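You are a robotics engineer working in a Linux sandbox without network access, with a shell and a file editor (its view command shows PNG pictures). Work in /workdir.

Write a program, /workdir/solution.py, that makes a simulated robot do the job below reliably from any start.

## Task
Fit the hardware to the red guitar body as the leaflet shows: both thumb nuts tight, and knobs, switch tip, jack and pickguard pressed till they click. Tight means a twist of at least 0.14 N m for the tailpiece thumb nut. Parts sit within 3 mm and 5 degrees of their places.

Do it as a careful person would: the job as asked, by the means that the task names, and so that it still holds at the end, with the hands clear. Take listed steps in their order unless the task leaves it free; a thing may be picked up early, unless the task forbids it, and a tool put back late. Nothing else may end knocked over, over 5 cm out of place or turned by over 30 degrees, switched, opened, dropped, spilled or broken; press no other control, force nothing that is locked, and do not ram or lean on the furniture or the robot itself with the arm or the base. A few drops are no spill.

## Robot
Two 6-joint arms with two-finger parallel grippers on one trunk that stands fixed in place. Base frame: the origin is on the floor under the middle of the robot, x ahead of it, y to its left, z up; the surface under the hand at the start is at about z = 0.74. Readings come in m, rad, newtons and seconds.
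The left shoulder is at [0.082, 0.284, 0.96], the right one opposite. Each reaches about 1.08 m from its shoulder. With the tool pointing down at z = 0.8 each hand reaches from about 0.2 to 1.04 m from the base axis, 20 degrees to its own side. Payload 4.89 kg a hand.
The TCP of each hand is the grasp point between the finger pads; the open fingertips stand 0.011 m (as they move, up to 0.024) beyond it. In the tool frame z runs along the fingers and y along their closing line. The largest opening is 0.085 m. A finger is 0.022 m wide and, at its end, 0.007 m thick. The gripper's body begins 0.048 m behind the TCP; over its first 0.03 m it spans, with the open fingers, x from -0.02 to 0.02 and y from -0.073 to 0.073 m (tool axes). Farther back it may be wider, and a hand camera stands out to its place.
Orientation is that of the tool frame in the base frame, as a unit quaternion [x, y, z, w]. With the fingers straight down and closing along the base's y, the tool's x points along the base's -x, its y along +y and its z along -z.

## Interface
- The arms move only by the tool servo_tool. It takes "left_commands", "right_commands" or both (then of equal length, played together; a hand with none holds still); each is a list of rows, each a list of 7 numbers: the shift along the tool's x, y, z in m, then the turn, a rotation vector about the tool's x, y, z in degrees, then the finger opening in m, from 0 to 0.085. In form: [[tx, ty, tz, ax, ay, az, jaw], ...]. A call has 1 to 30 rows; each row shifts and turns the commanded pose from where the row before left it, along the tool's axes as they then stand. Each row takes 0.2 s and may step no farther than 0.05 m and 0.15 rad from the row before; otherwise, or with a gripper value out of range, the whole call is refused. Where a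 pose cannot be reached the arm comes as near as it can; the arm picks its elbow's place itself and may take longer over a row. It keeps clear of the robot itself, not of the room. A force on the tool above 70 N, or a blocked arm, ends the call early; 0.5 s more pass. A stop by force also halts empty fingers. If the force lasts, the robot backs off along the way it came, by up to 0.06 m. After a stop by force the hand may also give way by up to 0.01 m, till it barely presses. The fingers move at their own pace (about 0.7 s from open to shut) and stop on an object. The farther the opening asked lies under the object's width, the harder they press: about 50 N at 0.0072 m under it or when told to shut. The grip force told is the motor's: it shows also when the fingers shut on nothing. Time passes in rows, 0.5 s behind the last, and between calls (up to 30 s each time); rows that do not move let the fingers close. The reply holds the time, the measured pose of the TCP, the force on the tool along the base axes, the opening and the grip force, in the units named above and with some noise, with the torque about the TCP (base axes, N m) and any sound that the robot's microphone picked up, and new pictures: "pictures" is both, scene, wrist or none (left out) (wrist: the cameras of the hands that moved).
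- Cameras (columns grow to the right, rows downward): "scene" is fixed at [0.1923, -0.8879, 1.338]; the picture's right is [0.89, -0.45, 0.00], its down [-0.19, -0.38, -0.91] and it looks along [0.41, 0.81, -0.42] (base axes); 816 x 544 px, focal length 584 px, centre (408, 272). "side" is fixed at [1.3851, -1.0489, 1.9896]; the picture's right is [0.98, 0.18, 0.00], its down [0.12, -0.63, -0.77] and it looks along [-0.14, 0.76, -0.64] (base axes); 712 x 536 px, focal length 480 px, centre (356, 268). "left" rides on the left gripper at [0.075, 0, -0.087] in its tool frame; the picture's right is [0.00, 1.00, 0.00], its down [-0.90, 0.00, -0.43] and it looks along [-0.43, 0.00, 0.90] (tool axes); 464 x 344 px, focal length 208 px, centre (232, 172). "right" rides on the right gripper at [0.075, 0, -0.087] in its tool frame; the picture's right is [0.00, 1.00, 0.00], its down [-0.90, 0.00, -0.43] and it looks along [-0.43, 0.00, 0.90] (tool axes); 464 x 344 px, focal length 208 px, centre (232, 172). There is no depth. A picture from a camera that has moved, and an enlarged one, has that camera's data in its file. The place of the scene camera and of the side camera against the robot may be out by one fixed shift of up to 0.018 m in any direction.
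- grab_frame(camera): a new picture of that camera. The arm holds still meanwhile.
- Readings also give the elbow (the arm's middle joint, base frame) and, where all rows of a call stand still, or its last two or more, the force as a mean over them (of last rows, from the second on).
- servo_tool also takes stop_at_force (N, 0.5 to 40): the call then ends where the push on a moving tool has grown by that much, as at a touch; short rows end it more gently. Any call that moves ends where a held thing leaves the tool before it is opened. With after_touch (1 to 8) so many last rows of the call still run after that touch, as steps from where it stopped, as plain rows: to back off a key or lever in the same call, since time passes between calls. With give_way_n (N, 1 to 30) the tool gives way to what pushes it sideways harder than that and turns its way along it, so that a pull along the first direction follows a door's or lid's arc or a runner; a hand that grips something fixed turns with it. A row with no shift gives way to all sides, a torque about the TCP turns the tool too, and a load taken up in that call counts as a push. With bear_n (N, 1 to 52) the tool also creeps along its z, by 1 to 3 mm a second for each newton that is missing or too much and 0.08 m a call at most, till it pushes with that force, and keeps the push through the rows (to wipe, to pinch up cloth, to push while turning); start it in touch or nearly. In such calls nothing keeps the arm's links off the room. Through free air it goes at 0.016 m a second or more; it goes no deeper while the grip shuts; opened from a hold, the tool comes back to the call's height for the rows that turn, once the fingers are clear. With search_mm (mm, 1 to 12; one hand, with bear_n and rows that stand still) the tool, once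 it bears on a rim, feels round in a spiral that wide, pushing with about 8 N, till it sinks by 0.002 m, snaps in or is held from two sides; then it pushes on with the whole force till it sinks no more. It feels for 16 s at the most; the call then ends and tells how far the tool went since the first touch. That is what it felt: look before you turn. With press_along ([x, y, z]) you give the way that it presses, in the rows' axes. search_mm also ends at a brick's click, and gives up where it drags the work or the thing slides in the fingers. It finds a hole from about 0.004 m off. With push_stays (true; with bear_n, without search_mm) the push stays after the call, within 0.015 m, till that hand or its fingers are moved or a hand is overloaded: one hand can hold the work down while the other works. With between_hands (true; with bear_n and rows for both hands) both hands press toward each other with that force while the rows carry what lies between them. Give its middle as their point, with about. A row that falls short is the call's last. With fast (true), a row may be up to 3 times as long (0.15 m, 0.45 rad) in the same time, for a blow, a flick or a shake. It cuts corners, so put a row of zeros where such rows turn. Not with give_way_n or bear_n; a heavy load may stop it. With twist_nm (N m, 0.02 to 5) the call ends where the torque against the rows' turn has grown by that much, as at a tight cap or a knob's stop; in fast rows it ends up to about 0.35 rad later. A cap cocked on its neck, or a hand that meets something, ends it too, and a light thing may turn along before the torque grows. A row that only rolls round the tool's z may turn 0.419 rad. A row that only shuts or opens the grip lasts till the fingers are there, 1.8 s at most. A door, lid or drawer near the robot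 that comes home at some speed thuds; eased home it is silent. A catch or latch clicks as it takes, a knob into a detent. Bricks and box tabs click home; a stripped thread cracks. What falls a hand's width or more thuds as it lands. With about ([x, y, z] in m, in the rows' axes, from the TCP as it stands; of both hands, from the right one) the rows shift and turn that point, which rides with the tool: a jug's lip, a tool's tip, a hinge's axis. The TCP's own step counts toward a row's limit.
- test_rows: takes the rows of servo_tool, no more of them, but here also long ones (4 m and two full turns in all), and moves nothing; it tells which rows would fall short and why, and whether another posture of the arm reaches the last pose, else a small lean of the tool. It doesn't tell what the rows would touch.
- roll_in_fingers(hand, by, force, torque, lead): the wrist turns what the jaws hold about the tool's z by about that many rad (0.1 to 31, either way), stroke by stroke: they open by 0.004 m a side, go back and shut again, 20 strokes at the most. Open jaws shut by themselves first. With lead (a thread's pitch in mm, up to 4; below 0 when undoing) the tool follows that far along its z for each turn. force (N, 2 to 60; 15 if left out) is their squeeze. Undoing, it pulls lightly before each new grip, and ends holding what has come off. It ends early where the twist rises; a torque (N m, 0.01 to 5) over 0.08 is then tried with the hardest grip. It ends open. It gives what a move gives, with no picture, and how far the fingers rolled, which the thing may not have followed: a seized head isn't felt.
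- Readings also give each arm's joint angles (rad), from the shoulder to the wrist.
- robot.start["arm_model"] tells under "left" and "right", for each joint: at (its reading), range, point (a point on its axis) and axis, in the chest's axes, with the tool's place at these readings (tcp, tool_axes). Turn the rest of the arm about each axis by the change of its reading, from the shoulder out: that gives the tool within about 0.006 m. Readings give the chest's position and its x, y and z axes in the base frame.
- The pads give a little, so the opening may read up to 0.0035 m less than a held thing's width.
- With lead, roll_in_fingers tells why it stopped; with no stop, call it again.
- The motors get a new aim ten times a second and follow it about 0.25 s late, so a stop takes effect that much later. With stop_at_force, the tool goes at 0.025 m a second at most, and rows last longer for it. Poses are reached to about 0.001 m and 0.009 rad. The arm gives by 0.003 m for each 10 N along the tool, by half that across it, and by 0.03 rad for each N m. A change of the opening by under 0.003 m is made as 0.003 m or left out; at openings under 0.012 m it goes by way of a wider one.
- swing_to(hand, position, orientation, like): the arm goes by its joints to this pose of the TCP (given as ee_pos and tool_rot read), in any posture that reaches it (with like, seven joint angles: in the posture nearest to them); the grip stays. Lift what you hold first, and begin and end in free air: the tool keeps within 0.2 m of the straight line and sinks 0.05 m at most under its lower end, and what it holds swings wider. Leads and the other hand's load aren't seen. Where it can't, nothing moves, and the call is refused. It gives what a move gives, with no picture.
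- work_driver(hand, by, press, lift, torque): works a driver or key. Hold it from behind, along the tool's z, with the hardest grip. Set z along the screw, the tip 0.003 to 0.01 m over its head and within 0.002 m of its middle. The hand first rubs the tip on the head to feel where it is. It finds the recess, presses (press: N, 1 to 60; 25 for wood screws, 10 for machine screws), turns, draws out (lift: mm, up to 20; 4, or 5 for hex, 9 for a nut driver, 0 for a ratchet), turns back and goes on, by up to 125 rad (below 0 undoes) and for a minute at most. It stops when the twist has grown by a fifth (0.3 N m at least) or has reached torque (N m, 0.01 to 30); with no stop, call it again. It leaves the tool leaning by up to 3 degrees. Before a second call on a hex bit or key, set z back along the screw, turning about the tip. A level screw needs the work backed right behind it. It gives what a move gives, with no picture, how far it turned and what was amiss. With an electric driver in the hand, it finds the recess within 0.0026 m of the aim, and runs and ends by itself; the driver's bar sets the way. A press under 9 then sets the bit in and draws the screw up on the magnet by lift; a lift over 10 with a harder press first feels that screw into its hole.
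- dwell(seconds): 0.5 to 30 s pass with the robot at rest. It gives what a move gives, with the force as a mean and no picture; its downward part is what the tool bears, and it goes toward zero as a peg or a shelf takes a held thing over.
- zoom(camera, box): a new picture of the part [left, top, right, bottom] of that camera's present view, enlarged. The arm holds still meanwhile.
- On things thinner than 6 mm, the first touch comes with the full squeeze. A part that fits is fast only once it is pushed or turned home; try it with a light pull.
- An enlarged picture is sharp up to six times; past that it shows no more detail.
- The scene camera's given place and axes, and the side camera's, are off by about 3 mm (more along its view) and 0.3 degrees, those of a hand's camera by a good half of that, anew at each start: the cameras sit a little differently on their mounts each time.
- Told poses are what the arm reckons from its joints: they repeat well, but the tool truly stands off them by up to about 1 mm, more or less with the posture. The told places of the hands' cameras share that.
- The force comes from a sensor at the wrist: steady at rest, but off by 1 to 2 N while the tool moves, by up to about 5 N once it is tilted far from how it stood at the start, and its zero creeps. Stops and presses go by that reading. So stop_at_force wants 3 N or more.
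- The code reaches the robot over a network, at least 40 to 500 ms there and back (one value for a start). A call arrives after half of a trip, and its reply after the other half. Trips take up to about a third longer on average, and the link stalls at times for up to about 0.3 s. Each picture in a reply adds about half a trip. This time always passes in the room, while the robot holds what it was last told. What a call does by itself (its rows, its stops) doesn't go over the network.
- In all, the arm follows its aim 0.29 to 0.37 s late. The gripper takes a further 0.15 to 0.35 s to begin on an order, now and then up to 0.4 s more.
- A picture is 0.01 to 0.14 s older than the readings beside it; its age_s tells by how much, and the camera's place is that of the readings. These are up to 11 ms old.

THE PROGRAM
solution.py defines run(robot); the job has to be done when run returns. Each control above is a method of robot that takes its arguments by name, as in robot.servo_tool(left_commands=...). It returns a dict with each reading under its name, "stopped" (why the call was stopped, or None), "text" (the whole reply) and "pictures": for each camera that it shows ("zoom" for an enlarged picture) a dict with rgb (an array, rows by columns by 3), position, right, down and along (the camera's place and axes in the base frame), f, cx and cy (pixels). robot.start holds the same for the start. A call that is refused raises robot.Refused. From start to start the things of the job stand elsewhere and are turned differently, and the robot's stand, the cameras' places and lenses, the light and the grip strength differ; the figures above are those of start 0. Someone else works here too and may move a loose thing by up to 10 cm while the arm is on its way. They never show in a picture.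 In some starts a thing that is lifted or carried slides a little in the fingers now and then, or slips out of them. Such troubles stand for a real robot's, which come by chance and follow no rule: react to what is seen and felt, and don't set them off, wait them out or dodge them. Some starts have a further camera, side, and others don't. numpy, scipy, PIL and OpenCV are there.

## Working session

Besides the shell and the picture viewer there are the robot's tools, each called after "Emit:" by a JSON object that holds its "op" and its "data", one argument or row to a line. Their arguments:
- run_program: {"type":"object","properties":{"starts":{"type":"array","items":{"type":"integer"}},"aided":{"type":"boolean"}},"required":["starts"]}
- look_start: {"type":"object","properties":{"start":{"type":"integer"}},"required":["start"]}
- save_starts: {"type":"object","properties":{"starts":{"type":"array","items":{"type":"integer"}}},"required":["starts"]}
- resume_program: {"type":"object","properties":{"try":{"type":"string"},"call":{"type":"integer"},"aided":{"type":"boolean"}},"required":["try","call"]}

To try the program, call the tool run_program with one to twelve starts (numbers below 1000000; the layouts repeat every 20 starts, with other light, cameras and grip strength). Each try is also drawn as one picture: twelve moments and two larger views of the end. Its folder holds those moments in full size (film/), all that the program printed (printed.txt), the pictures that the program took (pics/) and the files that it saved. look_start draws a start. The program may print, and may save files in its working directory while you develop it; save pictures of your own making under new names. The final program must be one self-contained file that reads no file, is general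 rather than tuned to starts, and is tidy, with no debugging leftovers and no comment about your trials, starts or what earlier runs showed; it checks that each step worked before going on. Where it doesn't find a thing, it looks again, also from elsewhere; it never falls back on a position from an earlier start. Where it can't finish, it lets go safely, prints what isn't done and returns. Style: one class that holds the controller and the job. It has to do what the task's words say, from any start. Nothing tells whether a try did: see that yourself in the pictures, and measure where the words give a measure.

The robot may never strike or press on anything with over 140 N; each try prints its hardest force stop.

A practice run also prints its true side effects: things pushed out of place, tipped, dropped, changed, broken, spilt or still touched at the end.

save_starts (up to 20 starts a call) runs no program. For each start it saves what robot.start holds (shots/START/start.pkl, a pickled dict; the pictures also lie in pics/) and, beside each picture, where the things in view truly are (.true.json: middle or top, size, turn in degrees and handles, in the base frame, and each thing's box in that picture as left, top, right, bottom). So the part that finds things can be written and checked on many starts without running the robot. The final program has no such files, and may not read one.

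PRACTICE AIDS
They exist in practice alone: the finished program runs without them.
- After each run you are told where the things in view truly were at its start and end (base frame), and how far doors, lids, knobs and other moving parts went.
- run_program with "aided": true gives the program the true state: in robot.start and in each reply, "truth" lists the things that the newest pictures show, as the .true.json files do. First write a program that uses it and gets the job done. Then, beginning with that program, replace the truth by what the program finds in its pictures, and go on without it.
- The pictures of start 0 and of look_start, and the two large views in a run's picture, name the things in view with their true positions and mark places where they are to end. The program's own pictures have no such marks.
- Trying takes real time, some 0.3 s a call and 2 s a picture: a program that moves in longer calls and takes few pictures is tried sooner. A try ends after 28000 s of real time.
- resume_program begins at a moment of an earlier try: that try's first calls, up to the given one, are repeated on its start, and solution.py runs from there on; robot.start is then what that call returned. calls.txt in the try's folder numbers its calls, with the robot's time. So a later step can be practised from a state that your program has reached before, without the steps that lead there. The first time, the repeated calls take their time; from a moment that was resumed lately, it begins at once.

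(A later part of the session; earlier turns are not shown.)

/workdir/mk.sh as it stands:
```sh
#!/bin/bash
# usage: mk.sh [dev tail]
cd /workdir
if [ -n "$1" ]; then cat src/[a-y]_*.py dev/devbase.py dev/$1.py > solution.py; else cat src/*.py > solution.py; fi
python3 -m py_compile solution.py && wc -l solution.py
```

```bash
cd /workdir && cat src/g_plan.py src/i_job.py dev/devbase.py dev/x2.py
```

```text
    # ------------------------------------------------------------ the room on the table

    @staticmethod
    def cells(points):
        """The terrain map's rows and columns, one a millimetre, under these points."""
        index = np.rint((np.asarray(points)[..., :2] - MAP_CORNER) / MM).astype(int).clip(0, MAP_SIZE - 1)
        return index[..., 0], index[..., 1]

    def map_terrain(self, without=None):
        """Maps the height of all that is known on the table, but for one part."""
        level = self.bench[2, 3]
        heights = np.full(MAP_SIZE, level + TABLE_LEVEL, np.float32)
        slabs = [(self.bench, BOARD_OUTLINE, BOARD_LEVEL)]
        slabs += [(self.bench, outline, BOARD_LEVEL + height * MM) for outline, height in FIXTURES]
        for pose, outline, top in slabs + [(self.body, BODY_OUTLINE, 0.0)]:
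            rows, columns = self.cells(place(pose, at_height(outline, 0) * MM))
            cv2.fillPoly(heights, [np.c_[columns, rows].astype(np.int32)], float(level + top))
        ground = heights.copy()
        fittings = shifted(self.body, (level - self.body[2, 3]) * UP)
        clouds = [*self.clutter.values(), place(fittings, self.body_skin)]
        clouds += [place(part.pose, part.kind.skin) for part in self.loose if part is not without]
        clouds += [place(fittings @ step.fitted, step.kind.skin) for step in self.steps if step.fitted is not None]
        points = np.vstack(clouds)
        np.maximum.at(heights, self.cells(points), points[:, 2].astype(np.float32))
        near, wide, far = (cv2.dilate(heights, np.ones((size, size), np.uint8)) for size in (3, 7, 19))
        things = cv2.dilate(np.where(heights > ground, heights, 0), np.ones((3, 3), np.uint8))
        self.terrain = SimpleNamespace(ground=ground, things=things, near=near, wide=wide, far=far)

    def height_over(self, heights, poses, points):
        """For each pose, how far the lowest of the points placed by it lies above a map."""
        lows = []
        for first in range(0, len(poses), 500):
            some = poses[first:first + 500]
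            world = points @ some[:, :3, :3].transpose(0, 2, 1) + some[:, None, :3, 3]
            lows.append((world[..., 2] - heights[self.cells(world)]).min(axis=1))
        return np.concatenate(lows)

    def room(self, tools, opening, wide=False):
        """The clearance under the hand at each tool pose."""
        fingers, rest = hand_points(opening)
        return np.minimum(self.height_over(self.terrain.wide if wide else self.terrain.near, tools, fingers),
                          self.height_over(self.terrain.far, tools, rest) - 3 * MM)

    def room_on_way(self, hand, tools):
        """The clearance of the hand and its load in passing, with an allowance for parts not seen yet."""
        held = self.held[hand]
        points = np.vstack(hand_points(held.width if held else max(self.jaw[hand], self.opening(hand))))
        if held:
            points = np.vstack([points, place(held.pose, held.kind.skin[::4])])
        return self.height_over(np.maximum(self.terrain.far, self.bench[2, 3] - 0.01), tools, points)

    def way_is_free(self, tool, opening, direction):
        tools = np.array([shifted(tool, direction * far) for far in (0.005, 0.012, 0.022, 0.04)])
        return self.room(tools, opening).min() > 0

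    def can_reach(self, hand, *tools):
        for tool in tools:
            key = (hand, *np.rint(tool[:3, 3] / 0.008), *np.rint(tool[:3, ::2].ravel() / 0.06))
            if key not in self.reachable:
                self.reachable[key] = self.solve(hand, tool) is not None
            if not self.reachable[key]:
                return False
        return True

    # ------------------------------------------------------------ choosing grips

    @staticmethod
    def lean_cost(tools):
        lean = np.degrees(np.arccos(np.clip(-tools[..., 2, 2], -1, 1)))
        return np.where(lean < 62, lean / 25 + (lean / 45) ** 4, np.inf)

    def yaw_cost(self, hand, tools):
        """Favours the camera on the robot's side of the hand."""
        outward = unit((tools[..., :3, 3] - self.shoulder(hand))[..., :2])
        return 0.4 * (1 + (tools[..., :2, 0] * outward).sum(axis=-1))

    def pick_options(self, part):
        """The grips for which there is room round the part: their indices, tool poses, openings and costs."""
        grips = part.kind.grips
        gap = self.height_over(self.terrain.ground, part.pose[None], part.kind.skin)[0]
        tools = shifted(part.pose, -gap * UP if abs(gap) < 3 * MM else 0) @ grips.pose
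        costs = grips.cost + self.lean_cost(tools)
        spreads = np.zeros(len(costs))
        for width in np.unique(grips.width.round(3)):
            index = np.flatnonzero((grips.width.round(3) == width) & np.isfinite(costs))
            if len(index):
                pads = np.vstack([lattice(*box, 1.0) for box in hand_boxes(width)[:4]])
                index = index[self.height_over(self.terrain.ground, tools[index], pads) > 0.4 * MM]
            for extra, wide, cost in ((14, True, 0), (8, True, 0.7), (8, False, 2), (4, False, 4)):
                if len(index):
                    free = self.room(tools[index], width + extra * MM, wide) > 0.4 * MM
                    spreads[index[free]] = width + extra * MM
                    costs[index[free]] += cost
                    index = index[~free]
        for tool in self.failed_grips:
            alike = (np.einsum("nij,ij->n", tools[:, :3, :3], tool[:3, :3]) > 2.9)
            costs[alike & (np.linalg.norm(tools[:, :3, 3] - tool[:3, 3], axis=1) < 0.012)] += 3
        index = np.flatnonzero(spreads)
        return index, tools[index], spreads[index], costs[index]

    def seat_of(self, step):
        """Where the step's part belongs, in the body's axes; knobs and tip go by the plate as it was fitted."""
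        plate = next(other for other in self.steps if other.kind.name == "control plate")
        if step.kind.name in ("knob", "switch tip") and plate.fitted is not None:
            return plate.fitted @ inverse(plate.seat) @ step.seat
        return step.seat

    def seating(self, hand, step, grip, width):
        """The best way round to seat a part held by this grip: (cost, turn, way left at release), or None."""
        kind = step.kind
        spins = [turn("z", around) for around in range(0, 360, 15)] if kind.round else [np.eye(3)]
        turns = np.array([frame(rotation=one @ other) for one in spins for other in kind.turns])
        body = shifted(self.body, (self.bench[2, 3] - self.body[2, 3]) * UP)
        tools = body @ self.seat_of(step) @ turns @ grip
        costs = self.lean_cost(tools) + self.yaw_cost(hand, tools)
        if kind.name == "thumb nut":
            centred = np.linalg.norm(inverse(grip)[:2, 3]) < 1.5 * MM
            costs[(tools[:, 2, 2] > -np.cos(np.radians(4))) | (not centred)] = np.inf
        index = np.flatnonzero(np.isfinite(costs))
        if not len(index):
            return None
        short = np.maximum(0.5 * MM - self.room(tools[index], width + 6 * MM), 0)
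        costs = costs[index] + short / (2 * MM) + (self.room(tools[index], width + 6 * MM, True) + short < 0)
        for k in np.argsort(costs):
            tool = tools[index[k]]
            if short[k] < 0.35 * kind.entry * MM and self.can_reach(hand, tool, shifted(tool, 0.04 * UP)):
                return SimpleNamespace(cost=costs[k], turn=turns[index[k]], short=short[k])
        return None

    def attitudes(self, kind, grips, widths, lying):
        """For each grip the best way to set the part down: its pose over a floor at z = 0, and the cost.

        The part ends upright or, if lying is set, on its side. It may be let go
        leaning a little, or just above the floor, where the fingers need the room.
        """
        ups = [UP, -UP][:1 + (kind.name == "thumb nut")]
        if lying:
            sides = unit(np.cross(grips[:, :3, 1], UP)) if kind.round else np.array([0.0, 1, 0])
            ups = [sides, -sides]
        corners = np.vstack([lattice(*box, 1.0) for box in hand_boxes(np.median(widths) + 4 * MM)])
        corners[32:] += 0.006 * np.sign(corners[32:]) * [1, 1, 0]
        best = np.full(len(grips), np.inf), np.tile(np.eye(4), (len(grips), 1, 1))
        for up, lean in itertools.product(ups, range(0, kind.steady + 1, 10)):
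            up = np.broadcast_to(up, (len(grips), 3))
            toward = unit(-grips[:, :3, 2] + up * (up * grips[:, :3, 2]).sum(axis=1, keepdims=True) + 1e-6)
            z = unit(up * np.cos(np.radians(lean)) + toward * np.sin(np.radians(lean)))
            x = unit(np.cross(grips[:, :3, 1], z))
            poses = np.tile(np.eye(4), (len(grips), 1, 1))
            poses[:, :3, :3] = np.stack([x, np.cross(z, x), z], axis=1)
            poses[:, 2, 3] = -(z @ kind.corners.T).min(axis=1)
            tools = poses @ grips
            drop = np.maximum(0.8 * MM - (tools[:, 2, :3] @ corners.T).min(axis=1) - tools[:, 2, 3], 0)
            poses[:, 2, 3] += drop
            costs = self.lean_cost(tools) + 2 * lean / kind.steady + np.where(drop < 0.012, drop / (1.2 * MM), np.inf)
            better = costs < best[0]
            best[0][better], best[1][better] = costs[better], poses[better]
        return best

    def landing_spots(self, hand, part, step):
        """Free places on the board, best first, from which a hand can take the part on to its seat."""
        if part.kind.name == "pickguard":
            return place(self.bench, [np.r_[RESTS, BOARD_LEVEL / MM] * MM])
        spots = place(self.bench, at_height(lattice((-370, -165), (390, 125), 15), BOARD_LEVEL / MM) * MM)
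        even = np.abs(self.terrain.near - spots[0, 2]) < 1 * MM
        space = cv2.distanceTransform(even.astype(np.uint8), cv2.DIST_L2, 5)[self.cells(spots)] * MM
        within = {one: np.linalg.norm((np.vstack([spots, (self.body @ step.seat)[:3, 3]]) - self.shoulder(one))[:, :2],
                                      axis=1) < UPRIGHT_REACH for one in HANDS}
        onward = np.any([within[one][:-1] & within[one][-1] for one in HANDS], axis=0)
        costs = np.linalg.norm(spots - part.pose[:3, 3], axis=1) + 12 * np.maximum(0.05 - space, 0)
        costs += 2.0 * ~onward + 1.0 * ~within[hand][:-1]
        chosen = []
        for k in np.argsort(costs):
            if space[k] > 0.022 and all(np.linalg.norm(spots[k] - other) > 0.04 for other in chosen):
                chosen.append(spots[k])
        return chosen[:6]

    def landing(self, hand, kind, spots, attitude, grip, width, drop=1.5 * MM):
        """The part's pose for letting it go at the first spot and turn that suit, or None."""
        skin = kind.skin[::3]
        for spot in spots:
            poses = np.array([frame(spot, self.bench[:3, :3] @ turn("z", around)) @ attitude
                              for around in range(0, 360, 180 if kind.name == "pickguard" else 15)])
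            rise = np.maximum(-self.height_over(self.terrain.near, poses, skin),
                              0.5 * MM - self.room(poses @ grip, width + 6 * MM, True)).clip(0)
            if kind.name == "pickguard":
                free = rise < 0.02
            else:
                under = self.terrain.ground[self.cells(skin @ poses[:, :3, :3].transpose(0, 2, 1) + spot)]
                free = (rise < drop) & (under.min(axis=1) > spot[2] - 1 * MM)
            poses[:, 2, 3] += rise
            tools = poses @ grip
            for k in np.argsort(self.yaw_cost(hand, tools) + rise / (2 * MM)):
                back = -tools[k, :3, 2]
                if (free[k] and self.can_reach(hand, tools[k], shifted(tools[k], 0.04 * UP))
                        and self.way_is_free(tools[k], width + 6 * MM, back)):
                    return poses[k]
        return None

    def plan(self, part, step, favoured=None):
        """Chooses hand and grip: straight to the seat if that goes well, else to a place on the board."""
        self.map_terrain(without=part)
        kind = part.kind
        index, tools, spreads, costs = self.pick_options(part)
        grips, widths = kind.grips.pose[index], kind.grips.width[index]
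        if not len(index):
            raise RuntimeError(f"no room for the fingers round the {kind.name}")
        onward = {"seat": np.min([self.lean_cost(frame(rotation=one) @ grips) for one in kind.turns], axis=0)}
        attitudes = {}
        overturned = part.pose[2, 2] < -0.5 and kind.name != "thumb nut"
        for aim in ("upright", "lying")[:1 + overturned]:
            cost, attitudes[aim] = self.attitudes(kind, grips, widths, aim == "lying")
            onward[aim] = cost + (DETOUR if aim == "upright" else 3 * DETOUR) + 2 * step.detours
        best = SimpleNamespace(cost=np.inf)
        for aim, hand in itertools.product(onward, HANDS):
            distance = np.linalg.norm(tools[:, :3, 3] - self.shoulder(hand), axis=1)
            bounds = costs + onward[aim] + self.yaw_cost(hand, tools) + 3 * distance - 2 * (hand == favoured)
            spots, tried = None if aim == "seat" else self.landing_spots(hand, part, step), 0
            for k in np.argsort(bounds)[:3000]:
                if bounds[k] >= best.cost or tried > (600 if aim == "seat" else 40):
                    break
                back = -tools[k, :3, 2]
                if not (self.can_reach(hand, tools[k], shifted(tools[k], 0.04 * back), shifted(tools[k], 0.05 * UP))
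                        and self.way_is_free(tools[k], spreads[k], back)):
                    continue
                tried += 1
                if aim == "seat":
                    seating = self.seating(hand, step, grips[k], widths[k])
                    cost = bounds[k] - onward[aim][k] + seating.cost if seating else np.inf
                else:
                    pose = self.landing(hand, kind, spots, attitudes[aim][k], grips[k], widths[k])
                    cost = np.inf if pose is None else bounds[k]
                if cost < best.cost:
                    best = SimpleNamespace(cost=cost, aim=aim, hand=hand, grip=grips[k], width=widths[k],
                                           spread=spreads[k])
        if not np.isfinite(best.cost):
            raise RuntimeError(f"no way found to take the {kind.name}")
        return best

    # ------------------------------------------------------------ the job

    def offsets(self, step, pose):
        """How far a pose lies from the step's seat: sideways, upward and in degrees."""
        seat = self.seat_of(step)
        shift = pose[:3, 3] - seat[:3, 3]
        turned = [seat[:3, :3] @ same for same in step.kind.turns]
        if step.kind.round:
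            lean = min(angle(pose[:3, 2], one[:, 2]) for one in turned)
        else:
            lean = min(np.degrees(np.linalg.norm(rotvec(one.T @ pose[:3, :3]))) for one in turned)
        return np.linalg.norm(shift[:2]), shift[2], lean

    def finish(self, hand, step, seat):
        """Checks a part that was let go on its seat, presses it home if need be, and tells whether it sits."""
        kind = step.kind
        for presses in range(3):
            pose = self.examine(hand, step, seat)
            if pose is None:
                self.lost_at = seat[:3, 3]
                return False
            aside, above, lean = self.offsets(step, pose)
            if aside < 2 * MM and above < 1.8 * MM and lean < 4.5 and (step.clicked or not kind.clicks or presses):
                step.fitted = pose
                return True
            if aside > 2.5 * MM or lean > 12 or not kind.clicks:
                break
            for point in kind.press_points:
                step.clicked |= self.press(hand, place(self.body @ pose, point))
        self.loose.append(SimpleNamespace(kind=kind, pose=self.body @ pose, unconfirmed=False))
        return False

    def advance(self, step):
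        """Takes the step's part one move on: into the fingers, onto the board or onto its seat."""
        hand = next((hand for hand in HANDS if self.held[hand]), None)
        if self.body_doubted:
            self.look_for_body(hand or HANDS[0])
        if hand is None:
            part = self.choose_part(step)
            plan = self.plan(part, step, self.inspect(part))
            self.pick(part, plan)
            hand = plan.hand
        held = self.held[hand]
        seat = self.insert(hand, step) if held.aim == "seat" and held.tries < 2 else None
        if seat is None:
            self.set_down(hand, step)
        elif not self.finish(hand, step, seat):
            raise RuntimeError(f"the {step.kind.name} does not sit right")

    def recover(self):
        """After trouble: notes a part that has left the fingers, and gets the hands into free air."""
        for hand in HANDS:
            if self.held[hand]:
                self.set_jaw(hand, 0.0)
                if self.is_empty(hand):
                    self.held[hand], self.lost_at = None, self.tool(hand)[:3, 3]
            tool = self.tool(hand)
            if self.room_on_way(hand, tool[None])[0] < 0.015:
                self.servo(hand, self.line(tool, shifted(tool, 0.03 * UP), 6 * MM), rest=1)

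    def carry_out(self, step):
        for _ in range(14):
            try:
                self.advance(step)
            except RuntimeError as trouble:
                self.report(trouble)
                self.recover()
            if step.fitted is not None:
                return
        raise LookupError(f"the {step.kind.name} could not be fitted")

    def report(self, trouble):
        print(f"Trying again: {trouble}.")

    def work(self):
        self.take_bearings()
        for hand in HANDS:
            self.survey(hand, 0.2)
        for step in self.steps:
            self.carry_out(step)
        for hand in HANDS:
            self.park(hand)


# ======================= development only
import time as _time, pickle as _pickle, traceback as _tb
np.set_printoptions(precision=1, suppress=True, linewidth=200)
NAMES={'black pickup':'black','cream pickup':'cream','bridge':'saddle','tailpiece':'stop tail','thumb nut':'nut','jack':'jack','control plate':'plate','knob':'knob','switch tip':'tip','pickguard':'guard','patch plug':'plug'}
def P(T): return '%s %s'%((T[:3,3]*1e3).round(1),np.degrees(rotvec(T[:3,:3])).round(1))
def overlay(job,name,view,model,pose,scale=1.5):
    im=cv2.resize(view.rgb,None,fx=scale,fy=scale,interpolation=cv2.INTER_CUBIC)
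    for u in project(view,place(pose,model.points[job.edges_in(view,model,pose)])): cv2.circle(im,(int((u[0]*scale-.5)*16),int((u[1]*scale-.5)*16)),10,(0,255,0),-1,cv2.LINE_AA,4)
    cv2.imwrite('o%04d_%s.jpg'%(job.calls,name.replace(' ','_')),im[...,::-1])
class Dev(GuitarJob):
    calls=0
    def __init__(s,robot):
        s.T={}; s.logf=open('log.txt','w'); super().__init__(robot)
    def log(s,*a): print('[%d %.0fs]'%(s.calls,s.state['clock']),*a,file=s.logf,flush=True)
    def F(s,h): return 'F %s w %.1f'%(np.array(s.state[h+'_force']),s.opening(h)*1e3)
    def truth(s,kind,point):
        T=[t for t in s.state.get('truth',[]) if NAMES[kind.name] in t['name'] and 'size' in t]
        if not T: return ''
        t=min(T,key=lambda t:np.linalg.norm(t['centre']-point)); return '| truth d %s tilt %s'%((point-t['centre'])*1e3,t['tilt'])
    def call(s,control,**a):
        r=super().call(control,**a); s.calls+=1
        extra=[l for l in r['text'].split('\n') if l and not l.startswith(('left','right','clock','chest','pictures','stopped: None'))]
        txt=' | '.join(extra).replace('; the commanded pose is now the measured one','')
        if control!='zoom' and (extra or r['stopped']) and not (len(extra)==1 and 'changed by as much as was asked' in txt): s.log('  >',control,txt[:600])
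        return r
    def report(s,t): s.log('TROUBLE',t); print('%d:'%s.calls,str(t)[:110])
    def note_insert(s,h,what,goal): s.log('   ',what,(s.tool(h)[:3,3]-goal[:3,3])*1e3,s.F(h))
    def calibrate(s,h):
        r=super().calibrate(h); s.log('calibrate',h,r,P(s.correction[h])); return r
    def take_bearings(s):
        super().take_bearings(); s.log('body',P(s.body),'%.2f'%s.body_share,'bench',P(inverse(s.body)@s.bench),'stand',P(s.stand),'%.2f'%s.stand_share)
    def survey(s,h,*a):
        t=_time.process_time(); super().survey(h,*a)
        s.log('SURVEY',h,'%.0fs'%(_time.process_time()-t),'; '.join('%s %s t%.0f %.2f/%.2f'%(p.kind.name,(p.pose[:3,3]*1e3).round(),angle(p.pose[:3,2],UP),p.seen.share,p.seen.rating) for p in s.loose if p.kind.grips and hasattr(p,'seen') and any(p.seen is f for f in s.found)),'| plugs',sum(not p.kind.grips for p in s.loose),'| missing',[k.name for k in s.kinds.values() if k.grips and s.missing(k)])
        s.map_terrain(); cv2.imwrite('o%04d_map.png'%s.calls,(np.clip((s.terrain.near[300:950,250:1550]-0.738)/0.06,0,1)*255).astype(np.uint8))
    def inspect(s,part):
        s.seen=None
        try: return super().inspect(part)
        finally:
            if s.seen:
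                p=s.seen.pose; s.log('inspect',part.kind.name,(p[:3,3]*1e3),'tilt %.1f share %.2f rating %.2f gap %.1f'%(angle(p[:3,2],UP),s.seen.share,s.seen.rating,s.seen.gap*1e3),s.truth(part.kind,p[:3,3])); overlay(s,'insp_'+part.kind.name,s.seen.views[len(s.seen.views)//2],part.kind.model,p)
    def plan(s,part,step,h=None):
        t=_time.process_time(); p=super().plan(part,step,h); T=part.pose@p.grip
        s.log('plan',p.aim,p.hand,'cost %.1f lean %.0f grip lean %.0f width %.1f spread %.1f'%(p.cost,angle(T[:3,2],-UP),angle(p.grip[:3,2],-UP),p.width*1e3,p.spread*1e3),'in hand',P(inverse(p.grip)),'t %.0f'%(_time.process_time()-t)); return p
    def pick(s,part,plan):
        s.last_view=None
        try: super().pick(part,plan)
        except RuntimeError:
            if s.last_view: s.log('last look %.2f'%s.last_share,s.F(plan.hand)); overlay(s,'last_'+part.kind.name,s.last_view,part.kind.model,part.pose)
            raise
    def measure_held(s,h):
        old=s.held[h].pose; r=super().measure_held(h); held=s.held[h]; d=(held.pose[:3,3]-old[:3,3])*1e3
        s.log('  held %.2f'%held.share,'SLID' if r else '',d,np.degrees(rotvec(held.pose[:3,:3]@old[:3,:3].T)),'w %.1f'%(s.opening(h)*1e3),'last %.2f'%s.last_share); overlay(s,'held_'+held.kind.name,held.view,held.kind.model,held.pose); return r
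    def locate_body(s,h,near):
        b=s.body
        try: super().locate_body(h,near)
        finally: s.log('  body %.2f'%s.body_share,P(inverse(b)@s.body))
    def set_down(s,h,step):
        p=super().set_down(h,step); s.log('set down',p.pose[:3,3]*1e3,'tilt %.0f'%angle(p.pose[:3,2],UP),'lean %.0f'%angle(s.tool(h)[:3,2],-UP)); return p
    def examine(s,h,step,seat):
        r=super().examine(h,step,seat); sh,pose,views=s.exam; a,u,l=s.offsets(step,inverse(s.body)@pose)
        s.log('EXAM',step.kind.name,'ok' if r is not None else 'NONE','share %.2f aside %.1f above %.1f lean %.1f'%(sh,a*1e3,u*1e3,l),'clicked' if step.clicked else '',s.truth(step.kind,pose[:3,3])); overlay(s,'exam_'+step.kind.name,views[1],step.kind.model,pose); return r
def run(robot):
    j=Dev(robot)
    try: j.work()
    except Exception as e:
        j.log(_tb.format_exc()); print('END',repr(e)[:200])
    print('fitted',sum(s.fitted is not None for s in j.steps),'cpu %.0f'%_time.process_time())
```

```bash
cd /workdir && cat src/h_steps.py
```

```text
    # ------------------------------------------------------------ looking about

    def station(self, hand, eye, axes):
        """The tool's pose that puts its camera at the eye."""
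        return frame(eye - axes @ self.mount[hand][:3, 3], axes)

    def whole_picture(self, hand):
        return self.zoom(hand, np.r_[0, 0, self.camera(hand, np.eye(4)).size])

    def take_bearings(self):
        """Calibrates both cameras and finds the body, the board and the leaflet's stand."""
        for attempt in range(4):
            views = []
            for hand in HANDS:
                eye = np.array([0.56 + 0.03 * attempt, (0.17 + 0.05 * attempt) * SIDE[hand], TABLE_HEIGHT + 0.43])
                tool = self.station(hand, eye, pointing_down(-12 * SIDE[hand], 14))
                self.go(hand, self.line(self.tool(hand), tool, 0.04), rest=3)
                self.calibrated[hand] = self.calibrated[hand] or self.calibrate(hand)
                views.append(self.whole_picture(hand))
            if self.find_body(views):
                board = edge_model(board_drawing(), 4.0)
                self.bench = self.fit(board, self.body, views, (16, 10, 6, 3, 2, 1.2),
                                      (self.body, np.eye(3), (20, 20, 0.1, 0.01, 0.01, 5)))
                self.clutter["stand"] = self.find_stand(views)
                if self.clutter["stand"] is not None:
                    self.map_terrain()
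                    return
        raise RuntimeError("the body and the leaflet were not found")

    def survey(self, hand, lowest_rating=0.08):
        """Searches that hand's half of the table anew, each time from slightly different places."""
        self.use(hand)
        self.jaw[hand] = OPEN
        self.surveys[hand] += 1
        shift = 0.03 * np.array([np.sin(2.4 * self.surveys[hand] - 2.4), np.sin(1.1 * self.surveys[hand] - 1.1)])
        side = np.sign(self.bench[1, 0]) * SIDE[hand]
        width, height = self.camera(hand, np.eye(4)).size
        stations = []
        for out, ahead, tilt in ((0.19, -0.16, 0), (0.19, -0.04, 12), (0.33, -0.04, 12), (0.33, -0.16, 0)):
            eye = place(self.bench, (out * side + shift[0], ahead + shift[1] / 2, 0.32))
            self.travel(hand, self.station(hand, eye, pointing_down(0, tilt)), 0.03)
            stations.append([self.zoom(hand, np.array([u, v, u + 0.345, v + 0.345]) * [width, height, width, height])
                             for u, v in itertools.product((0, 0.3275, 0.655), (0, 0.26))])
        self.loose = [part for part in self.loose if place(inverse(self.bench), part.pose[:3, 3])[0] * side < 0]
        ends = sorted((-0.02 * side, 0.54 * side))
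        charts = self.find_parts(stations, (ends[0], -0.22), (ends[1], 0.3), lowest_rating)
        self.clutter[hand] = self.find_cords(charts)

    def viewpoints(self, hand, target, height, offsets):
        """Tool poses, all turned alike, that put the camera at these offsets (outward, sideways) over the target."""
        outward = unit((target - self.shoulder(hand)) * [1, 1, 0])
        heading = np.degrees(np.arctan2(outward[1], outward[0]))
        for back, tilt, rise in ((0, 0, 0), (0.04, 10, 0), (0.08, 20, 0), (0, 0, 0.05), (0.12, 28, 0.02),
                                 (0.16, 34, 0.04), (0.16, 20, 0.1), (0.24, 35, 0.1)):
            eyes = [target + turn("z", heading) @ (out - back, side, height + rise) for out, side in offsets]
            tools = np.array([self.station(hand, eye, pointing_down(heading, tilt)) for eye in eyes])
            if self.room(tools, OPEN, True).min() > 0.02 and self.can_reach(hand, *tools):
                return tools
        raise RuntimeError(f"the {hand} hand has no view of that place")

    def look_round(self, hand, target, radius, height=0.18):
        """Enlarged pictures of a place from three sides."""
        self.use(hand)
        self.jaw[hand] = OPEN
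        self.map_terrain()
        views = []
        for tool in self.viewpoints(hand, target, height, ((0.0, 0.075), (-0.085, 0), (0.0, -0.075))):
            self.travel(hand, tool)
            views.append(self.zoom_on(hand, target + radius * SIGHTS))
        return views

    def nearest_hand(self, point):
        return min(HANDS, key=lambda hand: np.linalg.norm(point - self.shoulder(hand)))

    def forget(self, part):
        self.loose = [other for other in self.loose if other is not part]

    def inspect(self, part):
        """Measures a loose part from close by and returns the hand that looked."""
        point = part.pose[:3, 3]
        hand = self.nearest_hand(point)
        views = self.look_round(hand, point, part.kind.radius + 0.008)
        seen = self.seen = self.identify(part.kind, [[view] for view in views], point)
        if not (seen.credible and seen.rating > 0.08):
            self.forget(part)
            self.lost_at = point
            if part.unconfirmed:
                self.mistaken.append((part.kind, point))
            raise RuntimeError(f"the {part.kind.name} is not where it was expected")
        part.pose, part.unconfirmed = self.fit(part.kind.model, seen.pose, views, (1, 0.6, 0.4)), False
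        return hand

    def choose_part(self, step):
        """A loose part for this step, the one that lies best; searches the table if none is known."""
        first = self.nearest_hand(self.lost_at)
        for hand in (first, HANDS[1 - HANDS.index(first)]) * 2 + (None,):
            parts = [part for part in self.loose if part.kind is step.kind]
            if parts:
                self.map_terrain()
                return min(parts, key=self.awkwardness)
            if hand:
                self.survey(hand)
        raise LookupError(f"no {step.kind.name} was found")

    def awkwardness(self, part):
        """Prefers the part that stands upright, near the robot and clear of others."""
        point = part.pose[:3, 3]
        upright = max((part.pose[:3, :3] @ same)[2, 2] for same in part.kind.turns)
        gaps = [np.linalg.norm(other.pose[:3, 3] - point) - other.kind.radius for other in self.loose if other is not part]
        failures = sum(np.linalg.norm(tool[:3, 3] - point) < 0.05 for tool in self.failed_grips)
        return point[0] - upright + 10 * max(0.04 - min(gaps, default=1), 0) + 0.3 * failures

    def assembly(self, without=None):
        """The edge model of the body with all that is fitted to it."""
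        pieces = body_drawing()
        for step in self.steps:
            if step.fitted is not None and step is not without:
                pieces += [placed(piece, step.fitted[:3, :3], step.fitted[:3, 3] / MM) for piece in step.kind.drawing]
        return edge_model(pieces, 2.0)

    def refit_body(self, views, without=None):
        """Measures the body anew in these pictures; tells whether it is there."""
        model = self.assembly(without)
        level = frame(self.body[:3, 3], aligning(self.body[:3, 2], UP) @ self.body[:3, :3])
        pose = self.fit(model, self.body, views, (3, 2, 1.2, 0.8, 0.5), (level, np.eye(3), (3, 3, 1, 0.04, 0.04, 1)))
        self.body_share = self.agreement(model, pose, views)[0]
        if self.body_share > 0.35:
            self.body = pose
        return self.body_share > 0.35

    def locate_body(self, hand, near):
        """Measures the body round a place on it, from where the hand now holds a part."""
        held, views = self.held[hand], []
        for side in (-1, 1):
            middle = near + self.tool(hand)[:3, :3] @ (0.02, 0.045 * side, 0)
            views.append(self.zoom_on(hand, middle + lattice((-0.05, -0.05, 0), (0.05, 0.05, 0), 1.0)))
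            views[-1].blockers += [moved(views[-1].tool @ held.pose, shape) for shape in held.kind.model.solids.values()]
        self.body_views = views
        if not self.refit_body(views):
            self.body_doubted = True
            raise RuntimeError("the body is not where it was expected")

    def look_for_body(self, hand):
        """Finds the body again from above."""
        self.use(hand)
        views = []
        for tool in self.viewpoints(hand, self.body[:3, 3], 0.32, ((-0.1, 0.08), (-0.1, -0.08))):
            self.travel(hand, tool, 0.03)
            views.append(self.whole_picture(hand))
        self.body_doubted = not self.find_body(views)

    # ------------------------------------------------------------ taking and setting down

    def pick(self, part, plan):
        """Grasps the part, after a last look from just behind the grip, and lifts it."""
        hand, kind = plan.hand, part.kind
        self.use(hand)
        self.map_terrain()
        self.jaw[hand] = min(plan.spread + 0.012, OPEN)
        goal = part.pose @ plan.grip
        self.travel(hand, shifted(goal, -0.04 * goal[:3, 2]), 6 * MM)
        self.servo(hand, [], rest=2)
        view = self.last_view = self.zoom_on(hand, place(part.pose, kind.corners), 10 * MM)
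        sight = aligning(UP, unit(part.pose[:3, 3] - view.pose[:3, 3]))
        pose = self.fit(kind.model, part.pose, [view], prior=(part.pose, sight, (3, 3, 0.4, 1.5, 1.5, 4)))
        self.last_share = self.agreement(kind.model, pose, [view])[0]
        if self.last_share < 0.36:
            self.failed_grips.append(goal)
            raise RuntimeError(f"the {kind.name} is no longer where it was")
        part.pose, goal = pose, pose @ plan.grip
        self.jaw[hand] = plan.spread
        self.settle(hand, shifted(goal, -0.022 * goal[:3, 2]))
        if self.feel(hand, goal, 5, 1.5 * MM):
            if self.missed(hand, goal) > 3 * MM:
                self.failed_grips.append(goal)
                self.withdraw(hand)
                raise RuntimeError(f"the fingers met something on the way to the {kind.name}")
            self.servo(hand, [shifted(self.tool(hand), 0.6 * MM * UP)], rest=2)
        else:
            self.settle(hand, goal)
        self.set_jaw(hand, 0.0)
        if not -4.5 * MM < self.opening(hand) - plan.width < 5 * MM:
            self.failed_grips.append(goal)
            self.set_jaw(hand, plan.spread)
            self.withdraw(hand)
            raise RuntimeError(f"the fingers missed the {kind.name}")
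        grip = inverse(self.tool(hand)) @ part.pose
        grip[1, 3] = inverse(plan.grip)[1, 3]
        self.held[hand] = SimpleNamespace(kind=kind, pose=grip, width=plan.width, aim=plan.aim, share=0.0, tries=0)
        self.forget(part)
        self.map_terrain()
        self.glide(hand, shifted(self.tool(hand), 0.035 * UP), 6 * MM)
        self.measure_held(hand)

    def withdraw(self, hand, distance=0.035):
        """Draws the empty fingers back along the tool."""
        goal = shifted(self.tool(hand), -distance * self.tool(hand)[:3, 2])
        for _ in range(2):
            if not self.servo(hand, self.line(self.tool(hand), goal, 7 * MM))["stopped"]:
                break

    def let_go(self, hand):
        """Opens the fingers just enough and draws them back."""
        self.set_jaw(hand, max(self.held[hand].width, self.opening(hand)) + 6 * MM)
        self.held[hand] = None
        self.withdraw(hand)

    def is_empty(self, hand):
        return self.opening(hand) < 3 * MM

    def measure_held(self, hand):
        """Finds how the part sits in the fingers; tells whether it has slid since it was last seen."""
        held, tool = self.held[hand], self.tool(hand)
        if self.is_empty(hand):
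            raise RuntimeError(f"the {held.kind.name} slipped out of the fingers")
        model = held.kind.model
        view = self.zoom_on(hand, place(tool @ held.pose, held.kind.corners), 9 * MM)
        back = inverse(view.tool)
        view.pose, view.blockers = back @ view.pose, [moved(back, shape) for shape in view.blockers]

        def fitted(seed, spreads):
            pose = self.fit(model, seed, [view], (1.6, 1, 0.6, 0.4, 0.3), (seed, np.eye(3), spreads))
            return self.agreement(model, pose, [view])[0], pose

        share, pose = fitted(held.pose, (0.8, 0.4, 0.5, 1, 1.5, 1))
        if share < max(held.share - 0.07, 0.65):
            pads = frame((0, 0, fingertip_reach(held.width) - 4 * MM))
            seeds = [pads @ frame((x * MM, 0, z * MM), turn("y", lean)) @ inverse(pads) @ held.pose
                     for x, z, lean in itertools.product((0, 3, -3, 6, -6), (0, 4), (0, 8, -8, 18, -18))]
            slid = max((fitted(seed, (2, 0.5, 1.5, 2, 6, 2)) for seed in seeds), key=lambda one: one[0])
            if slid[0] > share + 0.06:
                share, pose = slid
        change = np.linalg.norm(place(pose, held.kind.corners) - place(held.pose, held.kind.corners), axis=1).max()
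        held.pose, held.share, held.view = pose, share, view
        return change > 1.2 * MM

    def set_down(self, hand, step):
        """Sets the held part on the board, as nearly upright as the grip allows."""
        held = self.held[hand]
        self.map_terrain()
        step.detours += 1
        for _ in range(3):
            pose = self.landing_for(hand, step)
            above = shifted(pose, 0.012 * UP) @ inverse(held.pose)
            self.travel(hand, above, 6 * MM)
            self.settle(hand, above)
            if not self.measure_held(hand):
                break
        goal = pose @ inverse(held.pose)
        gap = self.height_over(self.terrain.ground, pose[None], held.kind.skin)[0]
        if self.feel(hand, shifted(goal, -2 * MM * UP) if gap < 0.8 * MM else goal, 4):
            self.servo(hand, [shifted(self.tool(hand), 0.3 * MM * UP)], rest=1)
        part = SimpleNamespace(kind=held.kind, pose=self.tool(hand) @ held.pose, unconfirmed=False)
        self.let_go(hand)
        self.loose.append(part)
        return part

    def landing_for(self, hand, step):
        """The pose in which to let the held part go."""
        held = self.held[hand]
        grip = inverse(held.pose)
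        now = self.tool(hand) @ held.pose
        spots = self.landing_spots(hand, SimpleNamespace(kind=held.kind, pose=now), step)
        for lying in (True, False) if held.aim == "lying" else (False, True):
            cost, attitude = self.attitudes(held.kind, grip[None], [held.width], lying)
            pose = self.landing(hand, held.kind, spots, attitude[0], grip, held.width) if np.isfinite(cost[0]) else None
            if pose is not None:
                return pose
        attitude = frame(rotation=self.bench[:3, :3].T @ now[:3, :3])
        attitude[2, 3] = -place(attitude, held.kind.corners)[:, 2].min()
        pose = self.landing(hand, held.kind, spots, attitude, grip, held.width, 0.02)
        if pose is None:
            raise RuntimeError(f"no place found to set the {held.kind.name} down")
        return pose

    # ------------------------------------------------------------ seating the parts

    def heard_snap(self, reply):
        return any(line.startswith("heard") and ("snap" in line or "click" in line) for line in reply["text"].split("\n"))

    def line_up(self, hand, step):
        """Holds the part just over its seat; returns its seated pose, or None if this grip can't seat it."""
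        held, kind = self.held[hand], step.kind
        self.map_terrain()
        for _ in range(4):
            seating = self.seating(hand, step, inverse(held.pose), held.width)
            if seating is None:
                return None
            seat = self.seat_of(step) @ seating.turn
            above = shifted(self.body @ seat, (kind.entry + 10) * MM * UP) @ inverse(held.pose)
            self.travel(hand, above, 6 * MM)
            self.settle(hand, above)
            self.locate_body(hand, (self.body @ seat)[:3, 3])
            if not self.measure_held(hand):
                self.settle(hand, shifted(self.body @ seat, (kind.entry + 3) * MM * UP) @ inverse(held.pose))
                return self.body @ seat
        raise RuntimeError(f"the {kind.name} keeps sliding in the fingers")

    def insert(self, hand, step):
        """Lowers the held part onto its seat, feels it in and lets go; returns the seat, or None if it can't."""
        held, kind = self.held[hand], step.kind
        held.tries += 1
        seat = self.line_up(hand, step)
        if seat is None:
            return None
        goal = seat @ inverse(held.pose)
        self.note_insert(hand, 'over', goal)
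        self.feel(hand, shifted(goal, -4 * MM * UP), 6)
        self.note_insert(hand, 'felt', goal)
        if self.is_empty(hand):
            raise RuntimeError(f"the {kind.name} slipped out of the fingers")
        down = (self.tool(hand)[:3, :3].T @ -UP).tolist()
        height = self.tool(hand)[2, 3] - goal[2, 3]
        step.clicked = False
        if kind.name == "thumb nut":
            self.screw_down(hand, step, goal)
        elif kind.clicks or height > 3 * MM:
            reply = self.servo(hand, [], rest=5, bear_n=45 if kind.clicks else 10, search_mm=3, press_along=down)
            step.clicked = self.heard_snap(reply)
            self.note_insert(hand, 'searched', goal)
        self.let_go(hand)
        return seat

    def screw_down(self, hand, step, goal):
        for _ in range(5):
            reply = self.call("roll_in_fingers", hand=hand, by=12, force=15, torque=0.2, lead=1.0)
            self.note_insert(hand, 'rolled', goal)
            if 'twist' in reply['text']:
                break
        self.jaw[hand] = self.opening(hand)

    def press(self, hand, point):
        """Pushes down on a point with the shut fingers; tells whether a click was heard."""
        self.use(hand)
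        self.map_terrain()
        self.jaw[hand] = 0.0
        outward = point - self.shoulder(hand)
        heading = np.degrees(np.arctan2(outward[1], outward[0]))
        axes = [pointing_down(heading + yaw, tilt) for tilt in (0, 10, 20) for yaw in (0, 30, -30, 60, -60, 90, -90)]
        tools = np.array([frame(point - fingertip_reach(0) * one[:, 2], one) for one in axes])
        for tool, room in zip(tools, self.room(tools, 0.0)):
            if room > min(-0.5 * MM, self.room(tools, 0.0).max() - 0.5 * MM) and self.can_reach(hand, tool):
                self.travel(hand, shifted(tool, 0.02 * UP), 6 * MM)
                self.settle(hand, shifted(tool, 6 * MM * UP))
                self.feel(hand, shifted(tool, -4 * MM * UP), 5)
                self.note_insert(hand, 'touch', tool)
                reply = self.servo(hand, [], rest=10, bear_n=52, press_along=(tool[:3, :3].T @ -UP).tolist())
                self.note_insert(hand, 'pressed', tool)
                self.withdraw(hand)
                return self.heard_snap(reply)
        raise RuntimeError("no room to press there")

    def examine(self, hand, step, seat):
        """Looks at a seat and returns the pose of the part on it, in the body's axes, or None."""
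        kind = step.kind
        views = self.look_round(hand, seat[:3, 3], max(kind.radius, 0.05))
        self.refit_body(views, without=step)
        others = list(self.assembly(without=step).solids.values()) + [self.slab]
        for view in views:
            view.blockers += [moved(self.body, shape) for shape in others]
        seeds = [shifted(seat, rise * MM * UP) for rise in np.arange(-2, kind.entry + 3, 3)]
        poses = [self.fit(kind.model, seed, views, (2.5, 1.5, 1, 0.6, 0.4), (seed, np.eye(3), (3, 3, 3, 3, 3, 3)))
                 for seed in seeds]
        share, pose = max(((self.agreement(kind.model, pose, views)[0], pose) for pose in poses), key=lambda one: one[0])
        self.exam = share, pose, views
        return inverse(self.body) @ pose if share > 0.42 and self.has_colour(kind, pose, views) else None
```

```bash
cd /workdir && ./mk.sh x2
```

```text
1848 solution.py
```

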